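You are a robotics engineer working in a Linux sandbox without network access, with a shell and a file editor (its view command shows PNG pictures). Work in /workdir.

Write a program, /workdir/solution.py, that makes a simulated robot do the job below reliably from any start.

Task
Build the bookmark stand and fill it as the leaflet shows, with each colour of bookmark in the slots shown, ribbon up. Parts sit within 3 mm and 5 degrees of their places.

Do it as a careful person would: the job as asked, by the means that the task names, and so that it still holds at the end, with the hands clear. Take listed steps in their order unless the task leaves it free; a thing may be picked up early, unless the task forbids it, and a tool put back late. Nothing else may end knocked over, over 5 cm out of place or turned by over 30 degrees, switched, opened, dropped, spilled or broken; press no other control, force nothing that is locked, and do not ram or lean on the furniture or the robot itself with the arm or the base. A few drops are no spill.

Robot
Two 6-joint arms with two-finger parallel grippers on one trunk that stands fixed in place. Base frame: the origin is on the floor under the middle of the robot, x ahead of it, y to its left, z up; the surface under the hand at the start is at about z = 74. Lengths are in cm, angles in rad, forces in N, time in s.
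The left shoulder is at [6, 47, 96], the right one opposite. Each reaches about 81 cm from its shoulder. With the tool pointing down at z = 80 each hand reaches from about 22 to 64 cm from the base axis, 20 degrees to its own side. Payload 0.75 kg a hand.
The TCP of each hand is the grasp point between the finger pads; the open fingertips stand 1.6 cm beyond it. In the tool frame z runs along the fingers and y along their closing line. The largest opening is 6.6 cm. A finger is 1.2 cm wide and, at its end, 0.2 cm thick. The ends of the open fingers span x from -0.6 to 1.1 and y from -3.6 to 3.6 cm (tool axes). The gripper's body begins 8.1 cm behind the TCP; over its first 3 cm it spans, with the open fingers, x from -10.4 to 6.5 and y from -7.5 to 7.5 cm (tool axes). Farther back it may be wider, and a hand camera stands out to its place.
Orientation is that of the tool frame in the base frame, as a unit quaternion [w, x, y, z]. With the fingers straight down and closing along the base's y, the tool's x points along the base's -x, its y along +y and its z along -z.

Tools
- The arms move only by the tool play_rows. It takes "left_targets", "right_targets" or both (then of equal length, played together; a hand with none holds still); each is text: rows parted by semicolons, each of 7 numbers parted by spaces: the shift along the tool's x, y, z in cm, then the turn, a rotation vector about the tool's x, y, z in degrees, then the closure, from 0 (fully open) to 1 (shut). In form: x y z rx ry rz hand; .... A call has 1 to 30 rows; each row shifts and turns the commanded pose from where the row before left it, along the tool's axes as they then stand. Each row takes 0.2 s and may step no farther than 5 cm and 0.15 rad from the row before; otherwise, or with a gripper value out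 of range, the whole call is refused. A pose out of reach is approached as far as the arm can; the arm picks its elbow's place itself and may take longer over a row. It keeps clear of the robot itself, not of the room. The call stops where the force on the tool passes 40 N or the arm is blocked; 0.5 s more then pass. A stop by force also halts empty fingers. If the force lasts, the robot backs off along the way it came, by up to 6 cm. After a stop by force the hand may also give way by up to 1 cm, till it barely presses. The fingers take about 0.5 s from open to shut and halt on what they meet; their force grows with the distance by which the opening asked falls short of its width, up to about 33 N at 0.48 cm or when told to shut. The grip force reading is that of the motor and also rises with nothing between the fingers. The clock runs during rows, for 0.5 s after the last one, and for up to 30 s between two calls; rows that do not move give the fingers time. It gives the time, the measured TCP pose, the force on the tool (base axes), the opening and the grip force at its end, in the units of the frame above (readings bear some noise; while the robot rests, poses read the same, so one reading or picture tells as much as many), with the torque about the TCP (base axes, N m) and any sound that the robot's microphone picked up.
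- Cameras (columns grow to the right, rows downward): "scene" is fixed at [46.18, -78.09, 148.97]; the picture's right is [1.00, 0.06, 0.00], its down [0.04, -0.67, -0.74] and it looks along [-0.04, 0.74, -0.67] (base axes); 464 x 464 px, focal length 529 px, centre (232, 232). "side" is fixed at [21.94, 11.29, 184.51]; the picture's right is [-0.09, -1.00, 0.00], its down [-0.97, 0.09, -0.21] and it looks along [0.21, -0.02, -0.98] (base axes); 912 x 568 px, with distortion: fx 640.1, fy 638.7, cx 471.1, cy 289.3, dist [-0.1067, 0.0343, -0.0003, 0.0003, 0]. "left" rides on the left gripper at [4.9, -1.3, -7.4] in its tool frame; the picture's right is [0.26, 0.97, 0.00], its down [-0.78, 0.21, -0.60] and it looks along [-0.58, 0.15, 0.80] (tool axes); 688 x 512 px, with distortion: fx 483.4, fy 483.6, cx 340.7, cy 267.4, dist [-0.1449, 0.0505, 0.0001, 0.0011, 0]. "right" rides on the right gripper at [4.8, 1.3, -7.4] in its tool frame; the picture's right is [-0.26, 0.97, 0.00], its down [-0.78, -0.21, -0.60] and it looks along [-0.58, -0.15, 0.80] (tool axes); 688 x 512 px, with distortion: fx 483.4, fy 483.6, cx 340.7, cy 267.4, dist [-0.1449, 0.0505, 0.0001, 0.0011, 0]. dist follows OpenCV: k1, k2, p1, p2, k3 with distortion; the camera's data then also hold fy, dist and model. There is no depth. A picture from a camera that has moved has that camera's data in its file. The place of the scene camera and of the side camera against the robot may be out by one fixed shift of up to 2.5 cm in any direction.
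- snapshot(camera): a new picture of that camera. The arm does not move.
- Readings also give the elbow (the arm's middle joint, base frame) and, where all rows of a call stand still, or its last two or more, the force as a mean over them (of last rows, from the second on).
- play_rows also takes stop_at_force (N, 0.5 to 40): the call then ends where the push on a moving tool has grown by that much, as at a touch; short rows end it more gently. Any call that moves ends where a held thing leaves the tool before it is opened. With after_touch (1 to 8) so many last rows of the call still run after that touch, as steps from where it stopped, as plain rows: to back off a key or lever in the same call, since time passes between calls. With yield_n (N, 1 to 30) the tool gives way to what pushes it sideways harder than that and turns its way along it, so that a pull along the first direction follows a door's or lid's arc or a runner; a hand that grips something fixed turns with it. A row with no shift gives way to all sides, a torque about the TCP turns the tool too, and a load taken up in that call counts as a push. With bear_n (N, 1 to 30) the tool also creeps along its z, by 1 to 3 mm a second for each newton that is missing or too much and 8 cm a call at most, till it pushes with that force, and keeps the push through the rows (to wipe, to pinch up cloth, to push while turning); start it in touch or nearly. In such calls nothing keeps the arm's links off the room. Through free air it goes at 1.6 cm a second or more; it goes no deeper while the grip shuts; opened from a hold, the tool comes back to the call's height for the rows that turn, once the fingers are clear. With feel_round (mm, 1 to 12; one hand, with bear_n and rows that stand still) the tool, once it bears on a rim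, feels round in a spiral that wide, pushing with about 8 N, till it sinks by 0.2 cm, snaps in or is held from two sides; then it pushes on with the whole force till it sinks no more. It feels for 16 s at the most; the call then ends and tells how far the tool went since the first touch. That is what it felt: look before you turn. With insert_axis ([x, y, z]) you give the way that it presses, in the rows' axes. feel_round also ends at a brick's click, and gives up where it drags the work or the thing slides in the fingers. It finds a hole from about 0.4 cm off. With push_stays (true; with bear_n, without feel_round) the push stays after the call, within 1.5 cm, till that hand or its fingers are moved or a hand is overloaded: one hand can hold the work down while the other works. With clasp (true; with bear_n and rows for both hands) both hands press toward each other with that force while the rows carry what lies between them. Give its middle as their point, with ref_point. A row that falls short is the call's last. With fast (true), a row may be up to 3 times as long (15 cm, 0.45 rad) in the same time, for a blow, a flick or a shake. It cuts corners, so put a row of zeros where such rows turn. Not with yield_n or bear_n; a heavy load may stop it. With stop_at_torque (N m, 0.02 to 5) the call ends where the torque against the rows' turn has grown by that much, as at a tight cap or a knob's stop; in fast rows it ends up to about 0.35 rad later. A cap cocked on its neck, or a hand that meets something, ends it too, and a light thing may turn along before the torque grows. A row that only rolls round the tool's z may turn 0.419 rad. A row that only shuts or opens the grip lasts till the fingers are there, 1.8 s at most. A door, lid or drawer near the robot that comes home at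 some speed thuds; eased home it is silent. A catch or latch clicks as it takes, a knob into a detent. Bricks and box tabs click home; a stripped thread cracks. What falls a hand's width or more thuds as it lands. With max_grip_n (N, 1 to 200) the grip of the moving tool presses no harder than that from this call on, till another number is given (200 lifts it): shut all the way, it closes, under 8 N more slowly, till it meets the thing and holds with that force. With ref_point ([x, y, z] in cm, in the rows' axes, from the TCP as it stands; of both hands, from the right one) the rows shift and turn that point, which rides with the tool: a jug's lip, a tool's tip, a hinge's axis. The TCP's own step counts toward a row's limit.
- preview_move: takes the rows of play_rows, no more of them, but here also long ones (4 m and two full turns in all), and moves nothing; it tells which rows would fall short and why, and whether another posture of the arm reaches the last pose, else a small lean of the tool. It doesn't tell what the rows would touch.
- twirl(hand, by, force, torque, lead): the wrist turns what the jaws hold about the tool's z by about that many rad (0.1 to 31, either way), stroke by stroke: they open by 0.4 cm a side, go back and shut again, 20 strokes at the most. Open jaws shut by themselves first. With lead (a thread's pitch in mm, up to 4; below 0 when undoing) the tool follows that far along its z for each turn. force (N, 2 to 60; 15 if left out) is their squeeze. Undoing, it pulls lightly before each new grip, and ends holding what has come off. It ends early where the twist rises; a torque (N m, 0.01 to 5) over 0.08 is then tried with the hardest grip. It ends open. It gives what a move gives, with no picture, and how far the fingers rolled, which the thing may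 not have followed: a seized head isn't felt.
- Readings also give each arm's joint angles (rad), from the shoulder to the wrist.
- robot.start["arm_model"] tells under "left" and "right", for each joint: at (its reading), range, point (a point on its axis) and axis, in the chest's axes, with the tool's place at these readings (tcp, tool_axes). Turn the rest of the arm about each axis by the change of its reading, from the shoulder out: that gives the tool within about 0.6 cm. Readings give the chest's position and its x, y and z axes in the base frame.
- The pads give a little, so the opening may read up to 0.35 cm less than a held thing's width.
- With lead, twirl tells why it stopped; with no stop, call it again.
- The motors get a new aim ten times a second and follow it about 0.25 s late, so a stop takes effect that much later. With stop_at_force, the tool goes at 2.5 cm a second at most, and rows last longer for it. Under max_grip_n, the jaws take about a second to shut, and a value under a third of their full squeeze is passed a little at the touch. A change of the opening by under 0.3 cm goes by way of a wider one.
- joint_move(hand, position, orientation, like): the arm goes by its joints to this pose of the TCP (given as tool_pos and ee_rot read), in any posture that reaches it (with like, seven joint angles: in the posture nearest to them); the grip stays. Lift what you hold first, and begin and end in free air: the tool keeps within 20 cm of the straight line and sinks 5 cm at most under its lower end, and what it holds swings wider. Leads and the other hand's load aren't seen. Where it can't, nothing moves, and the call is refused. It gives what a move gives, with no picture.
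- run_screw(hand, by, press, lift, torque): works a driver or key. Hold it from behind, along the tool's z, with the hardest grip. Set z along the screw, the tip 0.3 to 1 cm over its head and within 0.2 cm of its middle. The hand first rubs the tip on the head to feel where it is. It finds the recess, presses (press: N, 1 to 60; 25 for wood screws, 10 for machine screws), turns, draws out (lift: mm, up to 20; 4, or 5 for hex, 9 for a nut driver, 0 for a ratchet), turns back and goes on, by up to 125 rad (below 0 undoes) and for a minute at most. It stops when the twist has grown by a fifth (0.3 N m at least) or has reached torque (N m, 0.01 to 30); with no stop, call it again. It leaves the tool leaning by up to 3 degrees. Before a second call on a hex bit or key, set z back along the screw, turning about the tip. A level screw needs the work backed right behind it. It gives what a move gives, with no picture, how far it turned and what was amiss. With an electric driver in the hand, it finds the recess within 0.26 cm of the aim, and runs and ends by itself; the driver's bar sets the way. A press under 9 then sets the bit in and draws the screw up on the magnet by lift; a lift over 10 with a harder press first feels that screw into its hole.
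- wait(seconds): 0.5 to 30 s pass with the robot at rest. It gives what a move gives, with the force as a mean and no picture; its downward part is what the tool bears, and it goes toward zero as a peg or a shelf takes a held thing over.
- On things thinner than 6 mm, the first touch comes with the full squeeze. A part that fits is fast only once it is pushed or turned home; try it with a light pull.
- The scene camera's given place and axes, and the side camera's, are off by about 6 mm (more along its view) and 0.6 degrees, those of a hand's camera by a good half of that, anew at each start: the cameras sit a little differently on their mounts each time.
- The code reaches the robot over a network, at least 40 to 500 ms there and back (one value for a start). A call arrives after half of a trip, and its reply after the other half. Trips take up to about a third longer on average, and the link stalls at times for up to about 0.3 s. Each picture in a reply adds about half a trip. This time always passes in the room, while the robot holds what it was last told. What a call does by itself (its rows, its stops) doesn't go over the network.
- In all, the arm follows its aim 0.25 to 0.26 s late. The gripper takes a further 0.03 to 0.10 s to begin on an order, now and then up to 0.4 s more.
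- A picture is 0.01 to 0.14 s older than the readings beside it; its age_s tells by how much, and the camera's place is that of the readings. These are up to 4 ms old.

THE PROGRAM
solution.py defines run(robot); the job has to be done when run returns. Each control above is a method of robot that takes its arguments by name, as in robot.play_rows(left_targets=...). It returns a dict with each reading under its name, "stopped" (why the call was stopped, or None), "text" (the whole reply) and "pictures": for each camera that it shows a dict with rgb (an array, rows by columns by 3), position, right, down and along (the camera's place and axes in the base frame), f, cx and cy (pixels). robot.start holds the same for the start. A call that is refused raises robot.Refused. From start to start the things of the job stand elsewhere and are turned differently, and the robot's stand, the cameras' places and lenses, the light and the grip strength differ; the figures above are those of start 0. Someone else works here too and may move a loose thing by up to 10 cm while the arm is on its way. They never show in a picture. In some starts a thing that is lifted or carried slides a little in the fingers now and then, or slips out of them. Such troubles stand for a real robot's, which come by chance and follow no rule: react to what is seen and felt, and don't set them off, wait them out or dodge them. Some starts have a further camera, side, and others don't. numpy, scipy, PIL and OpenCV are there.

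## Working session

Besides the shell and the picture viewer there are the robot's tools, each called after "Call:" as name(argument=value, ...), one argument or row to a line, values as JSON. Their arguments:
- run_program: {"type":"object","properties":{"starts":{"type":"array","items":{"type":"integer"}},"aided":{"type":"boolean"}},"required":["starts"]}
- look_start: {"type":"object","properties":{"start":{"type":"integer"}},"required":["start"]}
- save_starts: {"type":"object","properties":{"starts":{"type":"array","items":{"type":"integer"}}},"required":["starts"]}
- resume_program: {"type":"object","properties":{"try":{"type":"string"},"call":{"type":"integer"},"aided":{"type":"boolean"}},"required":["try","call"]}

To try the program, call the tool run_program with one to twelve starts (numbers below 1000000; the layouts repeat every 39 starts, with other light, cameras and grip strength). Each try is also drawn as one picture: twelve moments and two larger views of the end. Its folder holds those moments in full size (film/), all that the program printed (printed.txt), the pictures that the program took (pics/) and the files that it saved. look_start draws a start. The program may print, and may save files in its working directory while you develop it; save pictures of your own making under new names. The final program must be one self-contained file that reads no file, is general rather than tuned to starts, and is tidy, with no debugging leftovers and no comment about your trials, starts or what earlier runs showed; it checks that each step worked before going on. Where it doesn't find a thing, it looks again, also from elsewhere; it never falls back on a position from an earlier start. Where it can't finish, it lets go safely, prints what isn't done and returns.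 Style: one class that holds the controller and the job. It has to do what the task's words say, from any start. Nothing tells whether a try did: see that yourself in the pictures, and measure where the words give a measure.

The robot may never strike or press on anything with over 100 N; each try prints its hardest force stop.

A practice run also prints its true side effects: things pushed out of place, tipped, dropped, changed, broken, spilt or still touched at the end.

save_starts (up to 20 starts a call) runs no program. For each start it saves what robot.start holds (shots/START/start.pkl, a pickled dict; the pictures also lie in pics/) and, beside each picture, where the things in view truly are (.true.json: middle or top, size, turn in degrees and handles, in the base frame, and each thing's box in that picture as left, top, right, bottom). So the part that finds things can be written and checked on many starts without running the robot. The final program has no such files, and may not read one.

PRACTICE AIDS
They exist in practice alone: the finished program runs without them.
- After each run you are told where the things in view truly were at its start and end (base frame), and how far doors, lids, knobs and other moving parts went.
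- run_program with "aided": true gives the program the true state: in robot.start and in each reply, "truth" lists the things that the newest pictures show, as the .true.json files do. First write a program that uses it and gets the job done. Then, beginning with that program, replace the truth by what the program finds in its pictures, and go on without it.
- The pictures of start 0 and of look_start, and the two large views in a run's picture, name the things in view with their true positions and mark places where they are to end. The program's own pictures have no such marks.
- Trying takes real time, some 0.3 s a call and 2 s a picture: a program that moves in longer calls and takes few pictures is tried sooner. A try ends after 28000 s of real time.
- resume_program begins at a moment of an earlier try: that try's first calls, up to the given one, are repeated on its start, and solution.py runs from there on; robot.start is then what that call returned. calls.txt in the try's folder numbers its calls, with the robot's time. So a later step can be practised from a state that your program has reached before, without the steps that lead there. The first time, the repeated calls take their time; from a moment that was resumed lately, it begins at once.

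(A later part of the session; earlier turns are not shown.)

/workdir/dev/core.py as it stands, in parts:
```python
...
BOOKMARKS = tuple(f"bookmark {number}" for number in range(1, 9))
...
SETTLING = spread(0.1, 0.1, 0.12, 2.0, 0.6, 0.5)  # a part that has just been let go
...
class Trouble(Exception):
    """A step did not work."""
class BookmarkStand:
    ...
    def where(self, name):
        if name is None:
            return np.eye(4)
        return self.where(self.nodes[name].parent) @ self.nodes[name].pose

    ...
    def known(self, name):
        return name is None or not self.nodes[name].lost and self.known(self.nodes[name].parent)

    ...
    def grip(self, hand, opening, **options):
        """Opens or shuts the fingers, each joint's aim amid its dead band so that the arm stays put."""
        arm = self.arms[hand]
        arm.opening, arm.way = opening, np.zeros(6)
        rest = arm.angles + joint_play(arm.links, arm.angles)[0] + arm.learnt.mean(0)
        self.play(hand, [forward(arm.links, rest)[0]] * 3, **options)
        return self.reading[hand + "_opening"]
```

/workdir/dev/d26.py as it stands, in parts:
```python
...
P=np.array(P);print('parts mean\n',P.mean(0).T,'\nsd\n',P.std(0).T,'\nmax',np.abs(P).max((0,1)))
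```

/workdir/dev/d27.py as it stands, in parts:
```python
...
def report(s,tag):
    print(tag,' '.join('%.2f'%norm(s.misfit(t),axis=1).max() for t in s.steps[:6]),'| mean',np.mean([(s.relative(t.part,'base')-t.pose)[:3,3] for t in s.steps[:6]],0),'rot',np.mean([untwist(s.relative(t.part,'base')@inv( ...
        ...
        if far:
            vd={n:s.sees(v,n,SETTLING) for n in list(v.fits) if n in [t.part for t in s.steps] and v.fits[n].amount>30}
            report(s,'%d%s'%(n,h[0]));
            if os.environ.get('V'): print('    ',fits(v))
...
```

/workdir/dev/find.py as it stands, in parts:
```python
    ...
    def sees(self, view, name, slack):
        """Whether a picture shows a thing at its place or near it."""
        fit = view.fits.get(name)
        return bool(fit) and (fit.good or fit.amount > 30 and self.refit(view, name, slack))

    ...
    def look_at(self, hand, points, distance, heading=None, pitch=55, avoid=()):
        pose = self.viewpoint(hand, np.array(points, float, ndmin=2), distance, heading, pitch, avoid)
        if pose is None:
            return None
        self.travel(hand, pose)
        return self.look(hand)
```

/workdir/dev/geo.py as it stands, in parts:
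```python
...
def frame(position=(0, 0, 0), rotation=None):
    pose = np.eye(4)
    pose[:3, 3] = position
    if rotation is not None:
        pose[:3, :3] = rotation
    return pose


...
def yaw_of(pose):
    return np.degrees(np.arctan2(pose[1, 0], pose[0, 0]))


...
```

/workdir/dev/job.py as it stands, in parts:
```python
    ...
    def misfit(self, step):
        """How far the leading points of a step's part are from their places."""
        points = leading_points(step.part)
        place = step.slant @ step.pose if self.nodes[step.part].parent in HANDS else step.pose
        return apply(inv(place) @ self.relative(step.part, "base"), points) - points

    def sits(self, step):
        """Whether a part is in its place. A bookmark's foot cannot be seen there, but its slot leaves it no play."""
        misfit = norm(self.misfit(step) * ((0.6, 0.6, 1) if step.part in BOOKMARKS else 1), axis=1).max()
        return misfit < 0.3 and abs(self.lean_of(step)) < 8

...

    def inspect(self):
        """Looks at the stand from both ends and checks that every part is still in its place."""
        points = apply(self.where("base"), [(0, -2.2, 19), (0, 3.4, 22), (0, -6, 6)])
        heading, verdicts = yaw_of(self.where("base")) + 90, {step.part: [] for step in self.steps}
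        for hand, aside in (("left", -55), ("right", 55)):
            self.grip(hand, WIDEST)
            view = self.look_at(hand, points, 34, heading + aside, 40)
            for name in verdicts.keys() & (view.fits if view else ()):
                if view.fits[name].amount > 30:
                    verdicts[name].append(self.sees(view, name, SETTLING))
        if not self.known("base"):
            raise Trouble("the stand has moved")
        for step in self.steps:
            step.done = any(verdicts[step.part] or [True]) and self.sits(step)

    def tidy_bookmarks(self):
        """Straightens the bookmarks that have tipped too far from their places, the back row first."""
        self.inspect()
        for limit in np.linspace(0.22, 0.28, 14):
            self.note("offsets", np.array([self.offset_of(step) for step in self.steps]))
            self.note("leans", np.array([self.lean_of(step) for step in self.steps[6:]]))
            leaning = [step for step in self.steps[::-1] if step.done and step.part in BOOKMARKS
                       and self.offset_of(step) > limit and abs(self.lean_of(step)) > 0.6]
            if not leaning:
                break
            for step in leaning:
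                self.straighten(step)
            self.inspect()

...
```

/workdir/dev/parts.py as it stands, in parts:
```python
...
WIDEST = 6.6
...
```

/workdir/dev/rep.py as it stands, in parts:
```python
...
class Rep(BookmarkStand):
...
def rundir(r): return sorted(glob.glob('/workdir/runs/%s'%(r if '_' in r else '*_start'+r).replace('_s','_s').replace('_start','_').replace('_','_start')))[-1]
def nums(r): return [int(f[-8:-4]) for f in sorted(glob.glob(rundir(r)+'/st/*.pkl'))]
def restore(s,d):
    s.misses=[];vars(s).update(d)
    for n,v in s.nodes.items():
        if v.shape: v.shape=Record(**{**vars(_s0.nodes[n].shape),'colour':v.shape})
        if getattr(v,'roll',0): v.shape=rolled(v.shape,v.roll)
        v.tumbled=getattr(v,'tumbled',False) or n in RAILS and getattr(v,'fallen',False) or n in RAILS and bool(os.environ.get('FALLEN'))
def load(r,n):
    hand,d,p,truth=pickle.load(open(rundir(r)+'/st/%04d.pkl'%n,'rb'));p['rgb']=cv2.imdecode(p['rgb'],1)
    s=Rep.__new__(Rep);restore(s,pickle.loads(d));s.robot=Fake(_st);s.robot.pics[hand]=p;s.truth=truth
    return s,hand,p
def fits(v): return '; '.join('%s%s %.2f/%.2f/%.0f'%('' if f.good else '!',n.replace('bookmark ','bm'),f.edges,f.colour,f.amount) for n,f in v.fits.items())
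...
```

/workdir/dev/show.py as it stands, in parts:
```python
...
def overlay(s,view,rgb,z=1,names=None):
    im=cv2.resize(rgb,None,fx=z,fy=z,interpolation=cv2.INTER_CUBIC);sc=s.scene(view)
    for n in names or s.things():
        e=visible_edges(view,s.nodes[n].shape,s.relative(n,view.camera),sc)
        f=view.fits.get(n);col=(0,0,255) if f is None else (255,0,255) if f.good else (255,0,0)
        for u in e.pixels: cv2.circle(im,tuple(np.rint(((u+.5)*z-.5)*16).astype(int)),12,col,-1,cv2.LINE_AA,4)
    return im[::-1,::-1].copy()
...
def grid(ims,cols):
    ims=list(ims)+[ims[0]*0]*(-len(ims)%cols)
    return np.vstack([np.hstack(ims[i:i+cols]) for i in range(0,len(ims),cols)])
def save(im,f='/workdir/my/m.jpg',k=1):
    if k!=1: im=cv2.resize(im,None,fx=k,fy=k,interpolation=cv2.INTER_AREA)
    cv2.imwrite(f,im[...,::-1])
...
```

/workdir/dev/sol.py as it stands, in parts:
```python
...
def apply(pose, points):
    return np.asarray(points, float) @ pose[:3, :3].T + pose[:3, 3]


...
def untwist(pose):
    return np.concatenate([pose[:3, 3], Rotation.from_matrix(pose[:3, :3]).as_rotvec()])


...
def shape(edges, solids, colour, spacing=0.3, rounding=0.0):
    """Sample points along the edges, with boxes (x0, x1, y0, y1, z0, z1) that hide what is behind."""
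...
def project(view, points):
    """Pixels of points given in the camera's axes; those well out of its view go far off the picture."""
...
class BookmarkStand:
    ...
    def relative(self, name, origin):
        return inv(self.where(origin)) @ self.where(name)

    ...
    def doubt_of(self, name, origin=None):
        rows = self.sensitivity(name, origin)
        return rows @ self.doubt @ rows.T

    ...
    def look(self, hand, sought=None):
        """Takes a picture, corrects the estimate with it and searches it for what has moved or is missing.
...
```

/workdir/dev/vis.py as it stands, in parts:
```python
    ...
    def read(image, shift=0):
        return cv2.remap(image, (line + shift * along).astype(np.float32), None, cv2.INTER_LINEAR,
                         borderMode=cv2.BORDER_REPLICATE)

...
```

```bash
cd /workdir/dev; export OMP_NUM_THREADS=1; V=1 python3 d27.py 043_152 042_152 551 | grep -B1 unseen | cut -c1-420; echo; V=1 python3 d27.py 043_153 042_153 615 | cut -c1-420
```

```text
     base 0.71/0.78/38; rail 2 0.90/0.71/82; rail 1 0.61/0.69/98; side 2 0.72/0.72/55; sign 0.99/0.98/63; !side 1 0.17/0.36/64; holder 0.50/0.80/71; bm7 0.63/0.67/69; bm6 0.66/0.76/80; bm8 0.74/0.88/72; back board 0.62/0.62/35; bm3 0.50/0.53/68; bm5 0.64/0.94/73; bm2 0.75/0.89/94; rack 0.91/0.97/16; bm1 0.82/0.57/82; bm4 0.81/0.88/89
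     unseen ['side 1']
--
     base 0.76/0.70/32; rail 2 0.74/0.73/85; rack 0.66/0.80/89; rail 1 0.81/0.71/72; sign 0.98/0.98/57; !side 2 0.38/0.47/57; bm1 0.71/0.66/95; bm7 0.70/0.84/88; bm4 0.62/0.89/86; bm8 0.68/0.69/74; back board 0.61/0.62/39; bm3 0.74/0.72/81; bm5 0.66/0.87/79; bm2 0.58/0.71/79; side 1 0.74/0.69/44; bm6 0.82/0.56/50; holder 0.38/0.97/19
     unseen ['side 2']
--
     base 0.72/0.76/28; rail 2 0.84/0.64/77; rail 1 0.71/0.64/68; !side 1 0.49/0.23/61; sign 0.98/0.98/56; holder 0.40/0.73/41; bm7 0.71/0.77/84; back board 0.65/0.58/36; side 2 0.80/0.72/36; bm6 0.74/0.47/81; bm4 0.88/0.93/93; bm3 0.82/0.65/69; bm8 0.69/0.87/108; bm2 0.80/0.88/96; bm5 0.71/0.94/49; bm1 0.80/0.55/85; rack 1.00/0.93/10
     unseen ['side 1']
--
     base 0.72/0.71/41; rack 0.67/0.86/122; rail 2 0.80/0.73/91; rail 1 0.78/0.67/70; sign 0.97/0.98/61; !side 2 0.40/0.44/49; bm7 0.65/0.84/90; bm1 0.72/0.72/90; bm4 0.59/0.86/84; side 1 0.65/0.70/51; bm3 0.67/0.68/77; bm2 0.63/0.68/78; back board 0.53/0.59/37; bm8 0.70/0.62/71; bm6 0.72/0.53/72; bm5 0.68/0.88/65; !holder 0.21/0.94/34
     unseen ['side 2']

615l 0.01 0.05 0.05 0.05 0.05 0.05 | mean [-0.    0.01 -0.  ] rot [ 0.22  0.01 -0.04] | bm 0.40 0.22 0.54 0.26 0.41 0.48 0.45 0.05
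     base 0.81/0.59/44; rail 2 0.83/0.76/103; rack 0.80/0.89/120; rail 1 0.76/0.77/64; holder 0.49/0.84/71; sign 0.99/0.97/63; !side 1 0.55/0.30/50; side 2 0.80/0.75/55; bm7 0.66/0.80/98; bm2 0.70/0.81/85; back board 0.68/0.55/36; bm1 0.83/0.91/55; bm3 0.64/0.78/70; bm4 0.75/0.81/69; bm8 0.69/0.54/92; bm5 0.63/0.94/99; bm6 0.62/0.61/75
     unseen ['side 1']
619r 0.01 0.06 0.05 0.05 0.05 0.05 | mean [ 0.    0.01 -0.01] rot [ 0.23  0.05 -0.03] | bm 0.37 0.23 0.48 0.21 0.38 0.60 0.60 0.12
     base 0.89/0.58/29; rack 0.71/0.92/108; rail 2 0.86/0.69/85; rail 1 0.87/0.72/66; sign 0.96/0.96/56; !side 2 0.47/0.46/50; bm8 0.72/0.77/98; back board 0.68/0.60/40; bm2 0.59/0.77/88; bm5 0.63/0.86/87; side 1 0.80/0.69/39; bm7 0.53/0.81/80; bm6 0.75/0.72/82; bm4 0.59/0.86/67; bm3 0.73/0.55/64; bm1 0.74/0.76/55
692l 0.01 0.06 0.05 0.05 0.05 0.05 | mean [ 0.    0.01 -0.01] rot [ 0.26  0.02 -0.03] | bm 0.30 0.32 0.11 0.31 0.16 0.35 0.27 0.67
     base 0.82/0.60/49; rack 0.82/0.91/124; rail 2 0.84/0.75/97; holder 0.52/0.87/85; rail 1 0.62/0.63/68; sign 0.99/0.97/64; side 1 0.49/0.31/53; side 2 0.74/0.66/60; back board 0.80/0.62/33; bm2 0.71/0.77/73; bm7 0.73/0.74/96; bm5 0.69/0.94/93; bm3 0.72/0.78/63; bm1 0.65/0.90/57; bm8 0.67/0.56/85; bm6 0.67/0.66/56; bm4 0.72/0.93/75
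695r 0.01 0.06 0.05 0.05 0.05 0.05 | mean [ 0.    0.01 -0.01] rot [ 0.26  0.02 -0.03] | bm 0.28 0.30 0.14 0.28 0.18 0.29 0.21 0.61
     base 0.84/0.63/37; rack 0.66/0.83/104; rail 2 0.92/0.73/93; rail 1 0.80/0.73/66; sign 0.97/0.96/59; side 1 0.60/0.71/48; bm2 0.69/0.81/92; side 2 0.50/0.48/47; bm8 0.62/0.71/93; bm7 0.61/0.77/80; bm3 0.68/0.56/74; bm6 0.72/0.72/81; bm1 0.71/0.69/73; bm5 0.67/0.62/74; back board 0.68/0.72/34; bm4 0.65/0.86/55
763l 0.01 0.05 0.05 0.05 0.05 0.05 | mean [ 0.    0.01 -0.01] rot [ 0.25  0.02 -0.03] | bm 0.13 0.16 0.14 0.15 0.19 0.20 0.15 0.19
     base 0.56/0.51/32; rail 2 0.76/0.70/91; holder 0.57/0.86/75; rail 1 0.68/0.65/70; sign 0.97/0.98/60; !side 1 0.58/0.25/52; back board 0.61/0.54/38; side 2 0.86/0.59/37; bm2 0.70/0.79/85; bm5 0.67/0.87/92; rack 0.75/0.96/26; bm8 0.76/0.61/85; bm1 0.67/0.89/86; bm7 0.77/0.81/90; bm4 0.64/0.96/82; bm3 0.59/0.66/72; bm6 0.80/0.62/69
     unseen ['side 1']
766r 0.01 0.05 0.05 0.05 0.05 0.05 | mean [ 0.    0.01 -0.01] rot [ 0.25  0.02 -0.03] | bm 0.14 0.17 0.15 0.18 0.20 0.24 0.18 0.24
     base 0.65/0.50/29; rack 0.63/0.92/109; rail 2 0.87/0.65/84; rail 1 0.81/0.70/64; sign 0.97/0.96/56; side 2 0.56/0.46/46; bm2 0.70/0.74/94; bm4 0.56/0.88/91; bm8 0.62/0.85/93; bm1 0.69/0.69/78; bm5 0.70/0.78/85; bm3 0.65/0.59/74; bm7 0.76/0.62/78; back board 0.69/0.69/35; side 1 0.82/0.66/34; bm6 0.77/0.69/79
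```

```bash
cd /workdir/dev; export OMP_NUM_THREADS=1; cat >> d26.py <<'EOF'
print('per run resid y',D[...,1].mean(1));print('parts mean y   ',P[...,1].mean(1));print('corr',np.corrcoef(D[...,1].mean(1),P[...,1].mean(1))[0,1],np.polyfit(P[...,1].mean(1),D[...,1].mean(1),1))
print('corr x',np.corrcoef(D[...,0].mean(1),P[...,0].mean(1))[0,1],np.polyfit(P[...,0].mean(1),D[...,0].mean(1),1))
EOF
python3 d26.py 038 039 041 043
```

```text
n 38 true mean [-0.04  0.02] sd [0.09 0.19] est mean [-0.01  0.02  0.01] sd [0.06 0.18 0.02]
resid mean [0.036 0.002] sd [0.053 0.055] within run [0.036 0.036] between [0.041 0.043]
by slot x [0.035 0.034 0.034 0.022 0.014 0.039 0.05  0.057] 
        y [ 0.005  0.006 -0.005 -0.005  0.016  0.003  0.001 -0.009]
slope [array([ 1.138, -0.035]), array([ 1.015, -0.002])]
true [0.201 0.248 0.305 0.348 0.488] >.3 0.1118421052631579 >.25 0.24342105263157895 runs 0.4473684210526316
est [0.188 0.229 0.267 0.308 0.429] >.3 0.03618421052631579 >.25 0.14473684210526316 runs 0.21052631578947367
parts mean
 [[-0.006 -0.007 -0.008 -0.011 -0.     0.016]
 [ 0.015  0.016 -0.018  0.017  0.044  0.044]
 [-0.009 -0.019  0.003  0.014 -0.001  0.015]] 
sd
 [[0.013 0.018 0.021 0.024 0.024 0.035]
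 [0.038 0.028 0.023 0.028 0.037 0.041]
 [0.015 0.013 0.018 0.027 0.014 0.02 ]] 
max [0.109 0.181 0.149]
per run resid y [-0.007 -0.014 -0.052  0.019  0.003  0.009  0.002 -0.014  0.026 -0.001  0.026 -0.102 -0.051 -0.065 -0.011  0.013  0.055  0.026  0.028  0.035  0.011 -0.043  0.043 -0.055 -0.041 -0.045  0.025  0.025
 -0.01   0.021  0.035  0.02   0.005 -0.028 -0.032  0.009  0.157  0.038]
parts mean y    [ 0.024  0.009  0.009  0.005  0.037 -0.039  0.016 -0.    -0.009  0.032 -0.02  -0.005  0.029  0.016  0.029  0.032  0.033  0.021  0.043  0.017  0.033  0.018  0.023 -0.014 -0.006 -0.004 -0.003  0.049
  0.013  0.018  0.001  0.039  0.007  0.004  0.017  0.091  0.107  0.072]
corr 0.5067967777190321 [ 0.786 -0.014]
corr x 0.3076241800659711 [0.976 0.038]
```

```bash
cd /workdir/dev; export OMP_NUM_THREADS=1; cat show.py | head -50; cat > d28.py <<'EOF'
from rep import *
Rep.loud=False
r=sys.argv[1];ims=[]
for n in nums(r)[-2:]:
    s,h,p=load(r,n);v=s.look(h);print(n,h,fits(v))
    a=overlay(s,v,p['rgb'],2);b=cv2.resize(p['rgb'][::-1,::-1],None,fx=2,fy=2,interpolation=cv2.INTER_CUBIC)
    px=project(v,apply(s.relative('base',v.camera),s.nodes['base'].shape.points));c=(np.array([688,512])-px.mean(0))*2
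    x0=int(np.clip(c[0]-360,0,1376-720));y0=int(np.clip(c[1]-300,0,1024-540))
    ims+=[i[y0:y0+540,x0:x0+720] for i in (b,a)]
save(grid(ims,2))
EOF
python3 d28.py 043_152 | cut -c1-300
```

```text
from sol import *
def overlay(s,view,rgb,z=1,names=None):
    im=cv2.resize(rgb,None,fx=z,fy=z,interpolation=cv2.INTER_CUBIC);sc=s.scene(view)
    for n in names or s.things():
        e=visible_edges(view,s.nodes[n].shape,s.relative(n,view.camera),sc)
        f=view.fits.get(n);col=(0,0,255) if f is None else (255,0,255) if f.good else (255,0,0)
        for u in e.pixels: cv2.circle(im,tuple(np.rint(((u+.5)*z-.5)*16).astype(int)),12,col,-1,cv2.LINE_AA,4)
    return im[::-1,::-1].copy()
def dots(im,uv,col=(255,0,255),z=1,r=12):
    for u in uv: cv2.circle(im,tuple(np.rint(((u+.5)*z-.5)*16).astype(int)),r,col,-1,cv2.LINE_AA,4)
    return im
def grid(ims,cols):
    ims=list(ims)+[ims[0]*0]*(-len(ims)%cols)
    return np.vstack([np.hstack(ims[i:i+cols]) for i in range(0,len(ims),cols)])
def save(im,f='/workdir/my/m.jpg',k=1):
    if k!=1: im=cv2.resize(im,None,fx=k,fy=k,interpolation=cv2.INTER_AREA)
    cv2.imwrite(f,im[...,::-1])
class Fake:
    Refused=KeyboardInterrupt
    def __init__(s,start): s.start=start;s.pics=dict(start['pictures'])
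    def snapshot(s,camera): return dict(pictures={camera:s.pics[camera]})
def plot(series,w=1000,h=150,label=''):
    im=np.full((h,w,3),255,np.uint8);lo=min(np.min(s) for s in series);hi=max(np.max(s) for s in series)+1e-9
    for s,c in zip(series,[(0,0,0),(255,0,0),(0,0,255),(0,160,0)]):
        p=np.c_[np.linspace(5,w-5,len(s)),h-5-(np.array(s)-lo)/(hi-lo)*(h-10)];cv2.polylines(im,[(p*16).astype(np.int32)],False,c,1,cv2.LINE_AA,4)
    cv2.putText(im,'%s %.2f..%.2f'%(label,lo,hi),(5,14),0,.45,(0,0,0));im[-1]=128;return im
493 left base 0.84/0.74/28; rail 2 0.85/0.70/70; rail 1 0.76/0.60/67; !holder 0.31/0.76/61; sign 0.96/0.98/55; side 1 0.53/0.34/49; bm8 0.66/0.91/78; side 2 0.65/0.80/32; bm4 0.70/0.85/92; back board 0.67/0.55/34; bm2 0.77/0.72/93; bm6 0.65/0.70/79; bm7 0.78/0.81/81; bm1 0.72/0.66/84; bm5 0.71/0.79/
496 right base 0.72/0.73/39; rack 0.65/0.89/120; rail 2 0.85/0.76/70; rail 1 0.80/0.69/70; sign 0.96/0.98/61; !side 2 0.23/0.56/52; side 1 0.74/0.68/40; bm7 0.73/0.85/91; back board 0.67/0.63/37; bm8 0.61/0.63/78; bm1 0.66/0.71/90; holder 0.57/0.93/33; bm6 0.78/0.51/74; bm4 0.55/0.88/85; bm2 0.56/0.
```

View /workdir/my/m.jpg

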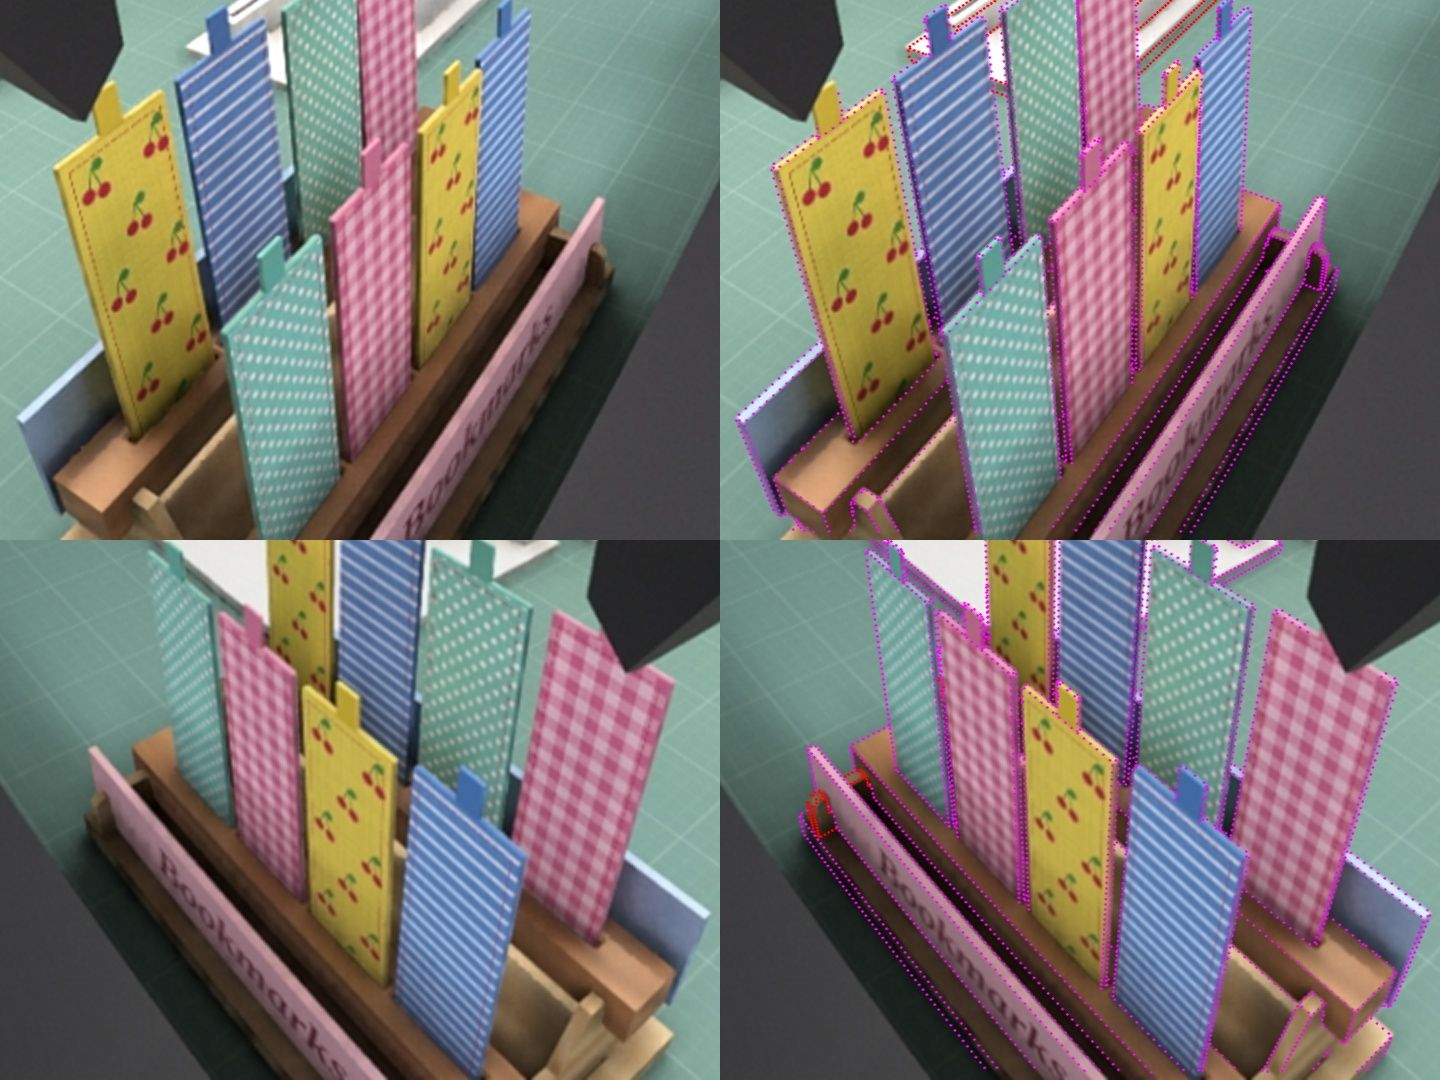

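```bash
cd /workdir/dev; export OMP_NUM_THREADS=1; cat >> d26.py <<'EOF'
R=D.mean(1)
for n,ref in (('base',0*P[:,0,:2]),('mean6',P[...,:2].mean(1)),('median6',np.median(P[...,:2],1)),('rails',P[:,2:4,:2].mean(1)),('sides+rails',P[:,:4,:2].mean(1))):
    E=R-ref;print('%12s'%n,'mean',E.mean(0),'sd',E.std(0),'max',np.abs(E).max(0))
print([t.label for t in s.steps[:6]]);print(P[-2])
EOF
python3 d26.py 038 039 041 043 | tail -13; sed -n '/def leaflet_steps/,/^def /p' parts.py
```

```text
corr x 0.3076241800659711 [0.976 0.038]
        base mean [0.036 0.002] sd [0.041 0.043] max [0.132 0.157]
       mean6 mean [ 0.038 -0.018] sd [0.039 0.038] max [0.123 0.097]
     median6 mean [ 0.041 -0.018] sd [0.041 0.037] max [0.122 0.099]
       rails mean [0.045 0.002] sd [0.039 0.043] max [0.122 0.135]
 sides+rails mean [ 0.043 -0.006] sd [0.037 0.038] max [0.122 0.083]
['right side', 'left side', 'back board', 'back rail', 'front rail', 'sign']
[[ 0.009  0.141 -0.006]
 [ 0.036  0.128 -0.028]
 [ 0.006 -0.005  0.057]
 [-0.023  0.051  0.149]
 [-0.013  0.181  0.018]
 [ 0.109  0.146  0.114]]
def leaflet_steps():
    """What goes where on the base, in the leaflet's order. The sign's side is -y.

    The gates are the heights above its place at which an edge of the part has to find a slot or a notch.
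    The back rail goes in slanted, so that a finger fits between it and the back board, and drops flat when let go.
    The asides are the angles off the front from which the free hand may watch; the front row hides the back row.
    """
    rails = {"back": flat(0, 3.4, BASE_TOP + 4.0), "front": flat(0, -2.2, BASE_TOP + 0.8)}
    steps = [("right side", "side", flat(SIDE_X, 0, BASE_TOP, 90), [1.0]),
             ("left side", "side", flat(-SIDE_X, 0, BASE_TOP, 90), [1.0]),
             ("back board", "back board", flat(0, 5.4, BASE_TOP + 3.2), [2.4, 1.0]),
             ("back rail", "rail", rails["back"], [1.6, 0.8]),
             ("front rail", "rail", rails["front"], [1.6, 0.8]),
             ("sign", "sign", flat(0, -5.4, BASE_TOP + 0.2), [2.2, 1.0])]
    for row, colours in (("front", "green pink yellow blue"), ("back", "yellow blue green pink")):
        steps += [(f"{colour} bookmark of the {row} row", colour, rails[row] @ frame((x, 0, SLOT_FLOOR)), [1.5])
                  for x, colour in zip(SLOTS, colours.split())]
    hinge = apply(rails["back"], (0, -1.2, 0.8))
    slants = {"back rail": frame(hinge, turn("x", 12)) @ frame(-hinge)}
    return [Record(label=label, kind=kind, pose=pose, gates=gates, slant=slants.get(label, np.eye(4)),
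                   asides=(135, 115, 20) if "back row" in label else (45, 20, 70), part=None, done=False)
            for label, kind, pose, gates in steps]


def leading_points(name):
```

```bash
cd /workdir/dev; export OMP_NUM_THREADS=1; mkdir -p bak042; cp geo.py parts.py arm.py vis.py core.py plan.py find.py job.py bak042/; cat ed.py; python3 - <<'EOF'
s=open('job.py').read()
old=s[s.index('    def inspect(self):'):s.index('    def tidy_bookmarks(self):')]
new='''    def centre_base(self):
        """Shifts the base's estimate to the middle of what it carries; little of it shows, and that in shadow."""
        misfits = [self.misfit(step).mean(0) for step in self.steps if step.part not in BOOKMARKS]
        shift = frame(np.mean(misfits, axis=0) * (1, 1, 0))
        self.nodes["base"].pose = self.nodes["base"].pose @ shift
        for step in self.steps:
            self.nodes[step.part].pose = inv(shift) @ self.nodes[step.part].pose

    def inspect(self):
        """Looks at the stand from both ends and checks that every part is still in its place."""
        points = apply(self.where("base"), [(0, -2.2, 19), (0, 3.4, 22), (0, -6, 6)])
        heading = yaw_of(self.where("base")) + 90
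        verdicts = {step.part: [] for step in self.steps if step.kind != "side"}  # mostly hidden by what they carry
        for hand, aside in (("left", -55), ("right", 55)):
            self.grip(hand, WIDEST)
            view = self.look_at(hand, points, 34, heading + aside, 40)
            for name in verdicts.keys() & (view.fits if view else ()):
                if view.fits[name].amount > 30:
                    verdicts[name].append(self.sees(view, name, SETTLING))
        if not self.known("base"):
            raise Trouble("the stand has moved")
        self.centre_base()
        for step in self.steps:
            step.done = any(verdicts.get(step.part) or [True]) and self.sits(step)

'''
new=new.replace('''        misfits = [self.misfit(step).mean(0) for step in self.steps if step.part not in BOOKMARKS]
        shift = frame(np.mean(misfits, axis=0) * (1, 1, 0))
''','''        offsets = [self.relative(step.part, "base") - step.pose for step in self.steps if step.part not in BOOKMARKS]
        shift = frame(np.mean(offsets, axis=0)[:3, 3] * (1, 1, 0))
''')
open('job.py','w').write(s.replace(old,new))
EOF
python3 build.py
python3 - <<'EOF'
s=open('d27.py').read()
s=s.replace("if n in [t.part for t in s.steps] and","if n in [t.part for t in s.steps[2:]] and").replace("            report(s,'%d%s'%(n,h[0]));","            if h=='right': s.centre_base();report(s,'%d%s'%(n,h[0]))")
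open('d27.py','w').write(s)
EOF
python3 d27.py 043_152 042_152 551;python3 d27.py 043_153 042_153 615
```

```text
def sub(f, a, b):
    f='/workdir/dev/'+f; s=open(f).read(); assert s.count(a)==1, (f,s.count(a),a); open(f,'w').write(s.replace(a,b))
def cut(f, a, b, new):
    """replace from the start of a up to (not including) b; b None = end of file"""
    f='/workdir/dev/'+f; s=open(f).read(); i=s.index(a); j=len(s) if b is None else s.index(b,i+1); open(f,'w').write(s[:i]+new+s[j:])
555r 0.08 0.07 0.10 0.10 0.09 0.13 | mean [ 0.   -0.    0.01] rot [ 0.09 -0.03  0.03] | bm 0.52 0.50 0.51 0.26 0.02 0.56 0.53 0.33
625r 0.14 0.14 0.14 0.15 0.16 0.20 | mean [-0.   -0.    0.05] rot [ 0.24 -0.07 -0.05] | bm 0.41 0.48 0.28 0.49 0.03 0.33 0.21 0.31
684r 0.11 0.11 0.11 0.12 0.14 0.15 | mean [-0.    0.    0.03] rot [ 0.19 -0.07 -0.01] | bm 0.06 0.07 0.67 0.43 0.62 0.59 0.23 0.36
748r 0.12 0.11 0.11 0.13 0.14 0.16 | mean [-0.    0.    0.04] rot [ 0.19 -0.06  0.01] | bm 0.50 0.45 0.49 0.50 0.52 0.08 0.33 0.54
828r 0.13 0.12 0.14 0.15 0.15 0.17 | mean [ 0.   -0.    0.05] rot [ 0.19 -0.06  0.01] | bm 0.45 0.41 0.28 0.16 0.48 0.10 0.34 0.33
897r 0.13 0.12 0.13 0.14 0.15 0.16 | mean [-0.    0.    0.05] rot [ 0.2  -0.06 -0.  ] | bm 0.57 0.02 0.32 0.14 0.32 0.10 0.44 0.17
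946r 0.13 0.12 0.14 0.16 0.15 0.17 | mean [-0.    0.    0.06] rot [ 0.15 -0.05 -0.01] | bm 0.05 0.04 0.31 0.14 0.36 0.08 0.23 0.16
986r 0.14 0.13 0.15 0.16 0.15 0.18 | mean [ 0.   -0.    0.06] rot [ 0.16 -0.05  0.  ] | bm 0.06 0.06 0.14 0.14 0.07 0.09 0.17 0.16
619r 0.01 0.04 0.06 0.05 0.04 0.04 | mean [ 0. -0. -0.] rot [ 0.22  0.01 -0.04] | bm 0.38 0.24 0.47 0.19 0.37 0.61 0.61 0.13
695r 0.01 0.04 0.06 0.05 0.04 0.04 | mean [-0.  0. -0.] rot [ 0.22  0.02 -0.04] | bm 0.28 0.29 0.15 0.27 0.18 0.28 0.20 0.60
766r 0.01 0.04 0.06 0.05 0.04 0.04 | mean [ 0. -0. -0.] rot [ 0.21  0.02 -0.04] | bm 0.15 0.18 0.16 0.19 0.20 0.27 0.18 0.25
```

```bash
cd /workdir/dev; export OMP_NUM_THREADS=1; cat > d29.py <<'EOF'
from rep import *
for r in sys.argv[1:]:
  for f in sorted(glob.glob(rundir(r)+'/st/step*.state'),key=lambda f:int(f.split('step')[-1][:-6])):
    s=Rep.__new__(Rep);restore(s,pickle.load(open(f,'rb')));d=[t for t in s.steps[:6] if t.done]
    if len(d)>1: print(f.split('step')[-1][:-6],'y',np.array([(s.relative(t.part,'base')-t.pose)[1,3] for t in d]),'z',np.array([(s.relative(t.part,'base')-t.pose)[2,3] for t in d]),'base',s.where('base')[:3,3],'tilt',s.where('base')[:2,2]*57.3)
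EOF
python3 d29.py 043_152; grep " SEE " ../runs/043_start152/log.txt | awk -F'|' '$1>150' | grep -o "^[0-9]*|\|SEE .\| !\?base [^;]*" | tr '\n' ' ' | sed 's/\([0-9]*|\)/\n\1/g' | grep base | awk 'NR%3==0' | cut -c1-100
```

```text
85 y [0. 0.] z [0. 0.] base [28.92  3.8  74.01] tilt [-0.01  0.03]
113 y [ 0.    0.03 -0.  ] z [ 0.   -0.01 -0.  ] base [28.9   3.81 74.01] tilt [-0.03  0.04]
144 y [-0.    0.03  0.02 -0.  ] z [ 0.01 -0.02  0.01  0.  ] base [28.92  3.77 74.02] tilt [-0.04  0.05]
175 y [-0.    0.02  0.02  0.01 -0.  ] z [ 0.   -0.02  0.02  0.01  0.  ] base [28.94  3.72 74.03] tilt [-0.04  0.02]
204 y [ 0.    0.02  0.02  0.01  0.01 -0.  ] z [-0.   -0.02  0.02  0.01  0.01  0.  ] base [28.92  3.74 74.03] tilt [-0.04  0.02]
229 y [0.01 0.02 0.03 0.   0.   0.01] z [-0.   -0.02  0.01  0.01  0.    0.01] base [28.9   3.76 74.04] tilt [-0.05  0.02]
257 y [ 0.01  0.02  0.03 -0.01  0.    0.  ] z [-0.   -0.02 -0.01  0.01 -0.01  0.02] base [28.92  3.75 74.04] tilt [-0.04  0.03]
283 y [ 0.01  0.02  0.04 -0.01  0.    0.01] z [-0.   -0.02 -0.01  0.01 -0.01  0.02] base [28.91  3.72 74.04] tilt [-0.04  0.03]
310 y [ 0.01  0.02  0.03 -0.01  0.    0.  ] z [-0.   -0.02 -0.01  0.01 -0.01  0.02] base [28.92  3.78 74.05] tilt [-0.05  0.04]
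340 y [ 0.01  0.01  0.   -0.01 -0.    0.  ] z [ 0.   -0.02 -0.01  0.02 -0.    0.02] base [28.92  3.84 74.05] tilt [-0.05  0.03]
367 y [ 0.01  0.01 -0.02 -0.01 -0.    0.  ] z [ 0.   -0.02 -0.01  0.01 -0.    0.02] base [28.94  3.93 74.05] tilt [-0.05  0.04]
396 y [ 0.01  0.01 -0.03 -0.01 -0.01 -0.  ] z [ 0.   -0.02 -0.01  0.01 -0.    0.02] base [28.94  4.   74.04] tilt [-0.05  0.03]
425 y [ 0.    0.01 -0.04 -0.01 -0.01 -0.  ] z [ 0.   -0.02 -0.01  0.01 -0.    0.02] base [28.95  3.97 74.05] tilt [-0.04  0.03]
496 y [ 0.14  0.13 -0.01  0.05  0.18  0.15] z [-0.01 -0.03  0.06  0.15  0.02  0.11] base [28.88  3.9  74.04] tilt [-0.05  0.03]
163| SEE r  base 0.68/0.56/0.88/57/0.8(0.4 -0.1 0.0 y0 t0/0) 
169| SEE r  base 0.59/0.46/0.84/58/0.3(0.4 -0.2 0.0 y0 t0/0) 
177| SEE l  base 0.65/0.52/0.91/13/0.2(0.4 -0.2 0.0 y0 t0/0) 
191| SEE r  base 0.76/0.58/0.65/33/0.1(0.4 -0.2 0.0 y0 t0/0) 
198| SEE r  base 0.83/0.66/0.92/31/0.2(0.4 -0.2 0.0 y-0 t0/0) 
217| SEE l  base 0.64/0.58/0.74/59/1.0(0.4 -0.2 0.0 y0 t0/0) 
221| SEE r  base 0.89/0.54/0.49/20/0.5(0.4 -0.2 0.0 y0 t0/0) 
229| SEE l  base 0.70/0.63/0.74/55/0.5(0.4 -0.1 0.0 y0 t0/0) 
251| SEE l  base 0.67/0.62/0.78/44/0.4(0.4 -0.2 0.0 y0 t0/0) 
269| SEE l  base 0.91/0.73/0.73/22/0.3(0.4 -0.2 0.0 y0 t0/0) 
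279| SEE l  base 0.94/0.73/0.73/20/0.2(0.4 -0.2 0.0 y0 t0/0) 
299| SEE r  base 1.00/0.58/0.10/12/0.1(0.4 -0.2 0.0 y0 t0/0) 
327| SEE l  base 0.53/0.50/0.87/95/0.6(0.4 -0.1 0.0 y0 t0/0) 
336| SEE l  !base 0.48/0.43/0.87/95/0.2(0.4 -0.1 0.0 y0 t0/0) 
357| SEE l  base 0.55/0.54/0.84/76/0.3(0.4 -0.1 0.0 y0 t0/0) 
363| SEE l  base 0.56/0.51/0.88/77/1.3(0.4 0.1 0.0 y0 t0/0) 
384| SEE l  base 0.68/0.61/0.87/48/0.7(0.4 0.0 0.0 y-0 t0/0) 
392| SEE l  base 0.63/0.53/0.86/48/0.2(0.4 0.1 0.0 y0 t0/0) 
413| SEE l  base 0.53/0.51/0.85/31/0.2(0.4 0.1 0.0 y0 t0/0) 
421| SEE l  base 0.54/0.52/0.85/31/0.3(0.4 0.1 0.0 y-0 t0/0) 
432| SEE r  base 0.83/0.47/0.65/34/0.9(0.4 0.0 0.0 y0 t0/0) 
470| SEE r  base 0.76/0.42/0.75/27/1.6(0.4 0.0 0.0 y0 t0/0) 
```

```bash
cd /workdir/dev; export OMP_NUM_THREADS=1; cat > d30.py <<'EOF'
from rep import *
Rep.loud=False
class T(Rep):
    def correct(s,name,origin,pose,information,noise):
        o=lambda:np.array([(s.relative(t.part,'base')-t.pose)[:3,3] for t in s.steps[:6]])
        a=o();m=untwist(inv(s.relative(name,origin))@pose);sd=np.sqrt(np.diag(s.doubt_of(name,origin)));super().correct(name,origin,pose,information,noise)
        if np.abs(o()-a).max()>.02: print('    ',name,'miss',m*(1,1,1,57,57,57),'sd',sd*(1,1,1,57,57,57),'moved y',(o()-a)[:,1])
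r=sys.argv[1]
for n in nums(r):
    if n<int(sys.argv[2]): continue
    s,h,p=load(r,n);s.__class__=T
    print(n,h,'y',np.array([(s.relative(t.part,'base')-t.pose)[1,3] for t in s.steps[:6]]),'sd*10',10*np.array([np.sqrt(s.doubt_of(t.part,'base')[1,1]) for t in s.steps[2:6]]))
    v=s.look(h)
EOF
python3 d30.py 043_152 420; ./lg 043_152 "refit" | tail
```

```text
421 left y [ 0.    0.01 -0.04 -0.01 -0.01 -0.  ] sd*10 [0.08 0.08 0.08 0.09]
425 left y [ 0.    0.01 -0.04 -0.01 -0.01 -0.  ] sd*10 [0.08 0.08 0.08 0.09]
428 left y [ 0.    0.01 -0.04 -0.01 -0.01 -0.  ] sd*10 [0.08 0.08 0.08 0.09]
432 right y [ 0.13  0.01 -0.04 -0.01  0.14  0.12] sd*10 [0.08 0.08 0.46 0.41]
     rail 2 miss [ 0.05 -0.1  -0.12 -0.01 -0.03 -0.09] sd [0.1  0.06 0.12 0.83 0.37 0.25] moved y [-0.02 -0.   -0.   -0.   -0.03 -0.02]
     rack miss [-0.06 -0.03  0.15  0.13  0.09  0.07] sd [0.09 0.08 0.12 0.15 0.14 0.15] moved y [-0.   -0.    0.    0.    0.01 -0.  ]
     sign miss [ 0.03 -0.03 -0.07  0.07 -0.02 -0.09] sd [0.09 0.05 0.11 0.49 0.52 0.21] moved y [-0.01  0.    0.    0.   -0.   -0.  ]
     side 1 miss [-0.01 -0.02 -0.07  0.53  0.04  0.05] sd [0.06 0.09 0.1  1.29 0.51 0.46] moved y [-0.  0.  0.  0. -0. -0.]
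438 right y [ 0.09  0.01 -0.04 -0.01  0.09  0.09] sd*10 [0.08 0.08 0.35 0.34]
     sign miss [ 0.01 -0.03  0.05 -0.22 -0.15 -0.1 ] sd [0.09 0.04 0.1  0.45 0.48 0.24] moved y [-0.    0.    0.   -0.    0.01 -0.02]
450 left y [ 0.09  0.01 -0.04 -0.01  0.07  0.06] sd*10 [0.08 0.08 0.3  0.25]
459 left y [ 0.09  0.01 -0.04 -0.01  0.07  0.05] sd*10 [0.08 0.08 0.29 0.23]
467 left y [ 0.09  0.01 -0.04 -0.01  0.07  0.05] sd*10 [0.08 0.08 0.28 0.22]
470 right y [ 0.07  0.01 -0.04 -0.01  0.07  0.05] sd*10 [0.08 0.08 0.25 0.2 ]
     side 1 miss [ 0.07  0.    0.06  0.06  0.19 -0.01] sd [0.09 0.12 0.12 1.97 0.72 0.62] moved y [0.06 0.   0.   0.   0.   0.  ]
476 left y [ 0.12  0.01 -0.    0.09  0.18  0.17] sd*10 [0.88 0.68 0.51 0.46]
     side 2 miss [ 0.04 -0.06 -0.05 -0.07 -0.05 -0.03] sd [0.05 0.06 0.07 0.2  0.2  0.18] moved y [-0.    0.   -0.   -0.   -0.02 -0.01]
     sign miss [ 0.05 -0.06  0.11 -0.23  0.12  0.05] sd [0.1  0.05 0.12 0.53 0.58 0.27] moved y [-0.    0.   -0.   -0.    0.01 -0.05]
     rail 1 miss [ 0.03 -0.06  0.05  0.57 -0.03  0.07] sd [0.06 0.07 0.12 0.94 0.42 0.33] moved y [ 0.    0.   -0.   -0.05  0.01  0.  ]
485 left y [ 0.12  0.01 -0.01  0.03  0.17  0.12] sd*10 [0.88 0.41 0.4  0.32]
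493 left y [ 0.11  0.01 -0.01  0.03  0.16  0.11] sd*10 [0.88 0.38 0.38 0.3 ]
     rail 2 miss [ 0.07  0.08  0.14  0.23 -0.17 -0.03] sd [0.15 0.06 0.12 0.79 0.41 0.22] moved y [0.01 0.   0.   0.01 0.03 0.02]
     rail 1 miss [-0.04  0.    0.07 -0.08  0.16 -0.12] sd [0.07 0.04 0.1  0.72 0.34 0.23] moved y [ 0.  0. -0. -0. -0.  0.]
     side 2 miss [ 0.01 -0.03  0.    0.   -0.01 -0.04] sd [0.04 0.04 0.06 0.13 0.14 0.12] moved y [ 0.    0.   -0.    0.01  0.   -0.  ]
     back board miss [0.01 0.   0.03 0.17 0.05 0.01] sd [0.06 0.09 0.12 1.06 0.39 0.38] moved y [ 0.  0.  0.  0.  0. -0.]
496 right y [ 0.13  0.01 -0.01  0.05  0.18  0.13] sd*10 [0.7  0.34 0.32 0.26]
428 refit rail 2 [-.02 .16 .04 .35 -.03 .42] .83 .78
428 refit side 1 [.16 .02 .02 -.26 .19 -0.] .541 .518
428 refit sign [-.01 .13 .02 .1 -.06 .37] .974 .586
467 refit side 1 [-.01 .01 -.02 -.1 -.03 .02] .614 .575
470 refit back board [.02 .04 .04 -.59 -.11 .15] .616 .502
470 refit rail 2 [.06 .14 0. -.3 -.07 -.03] .88 .736
470 refit rail 1 [-.02 .11 .06 .07 -.08 .09] .832 .764
470 refit sign [.05 .13 -.01 0. -.16 -.13] .949 .592
493 refit bookmark 3 [-.04 .13 .03 .38 .11 .13] .699 .639
496 refit side 2 [.12 -.06 -.01 1.13 .34 .02] .501 .478
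```

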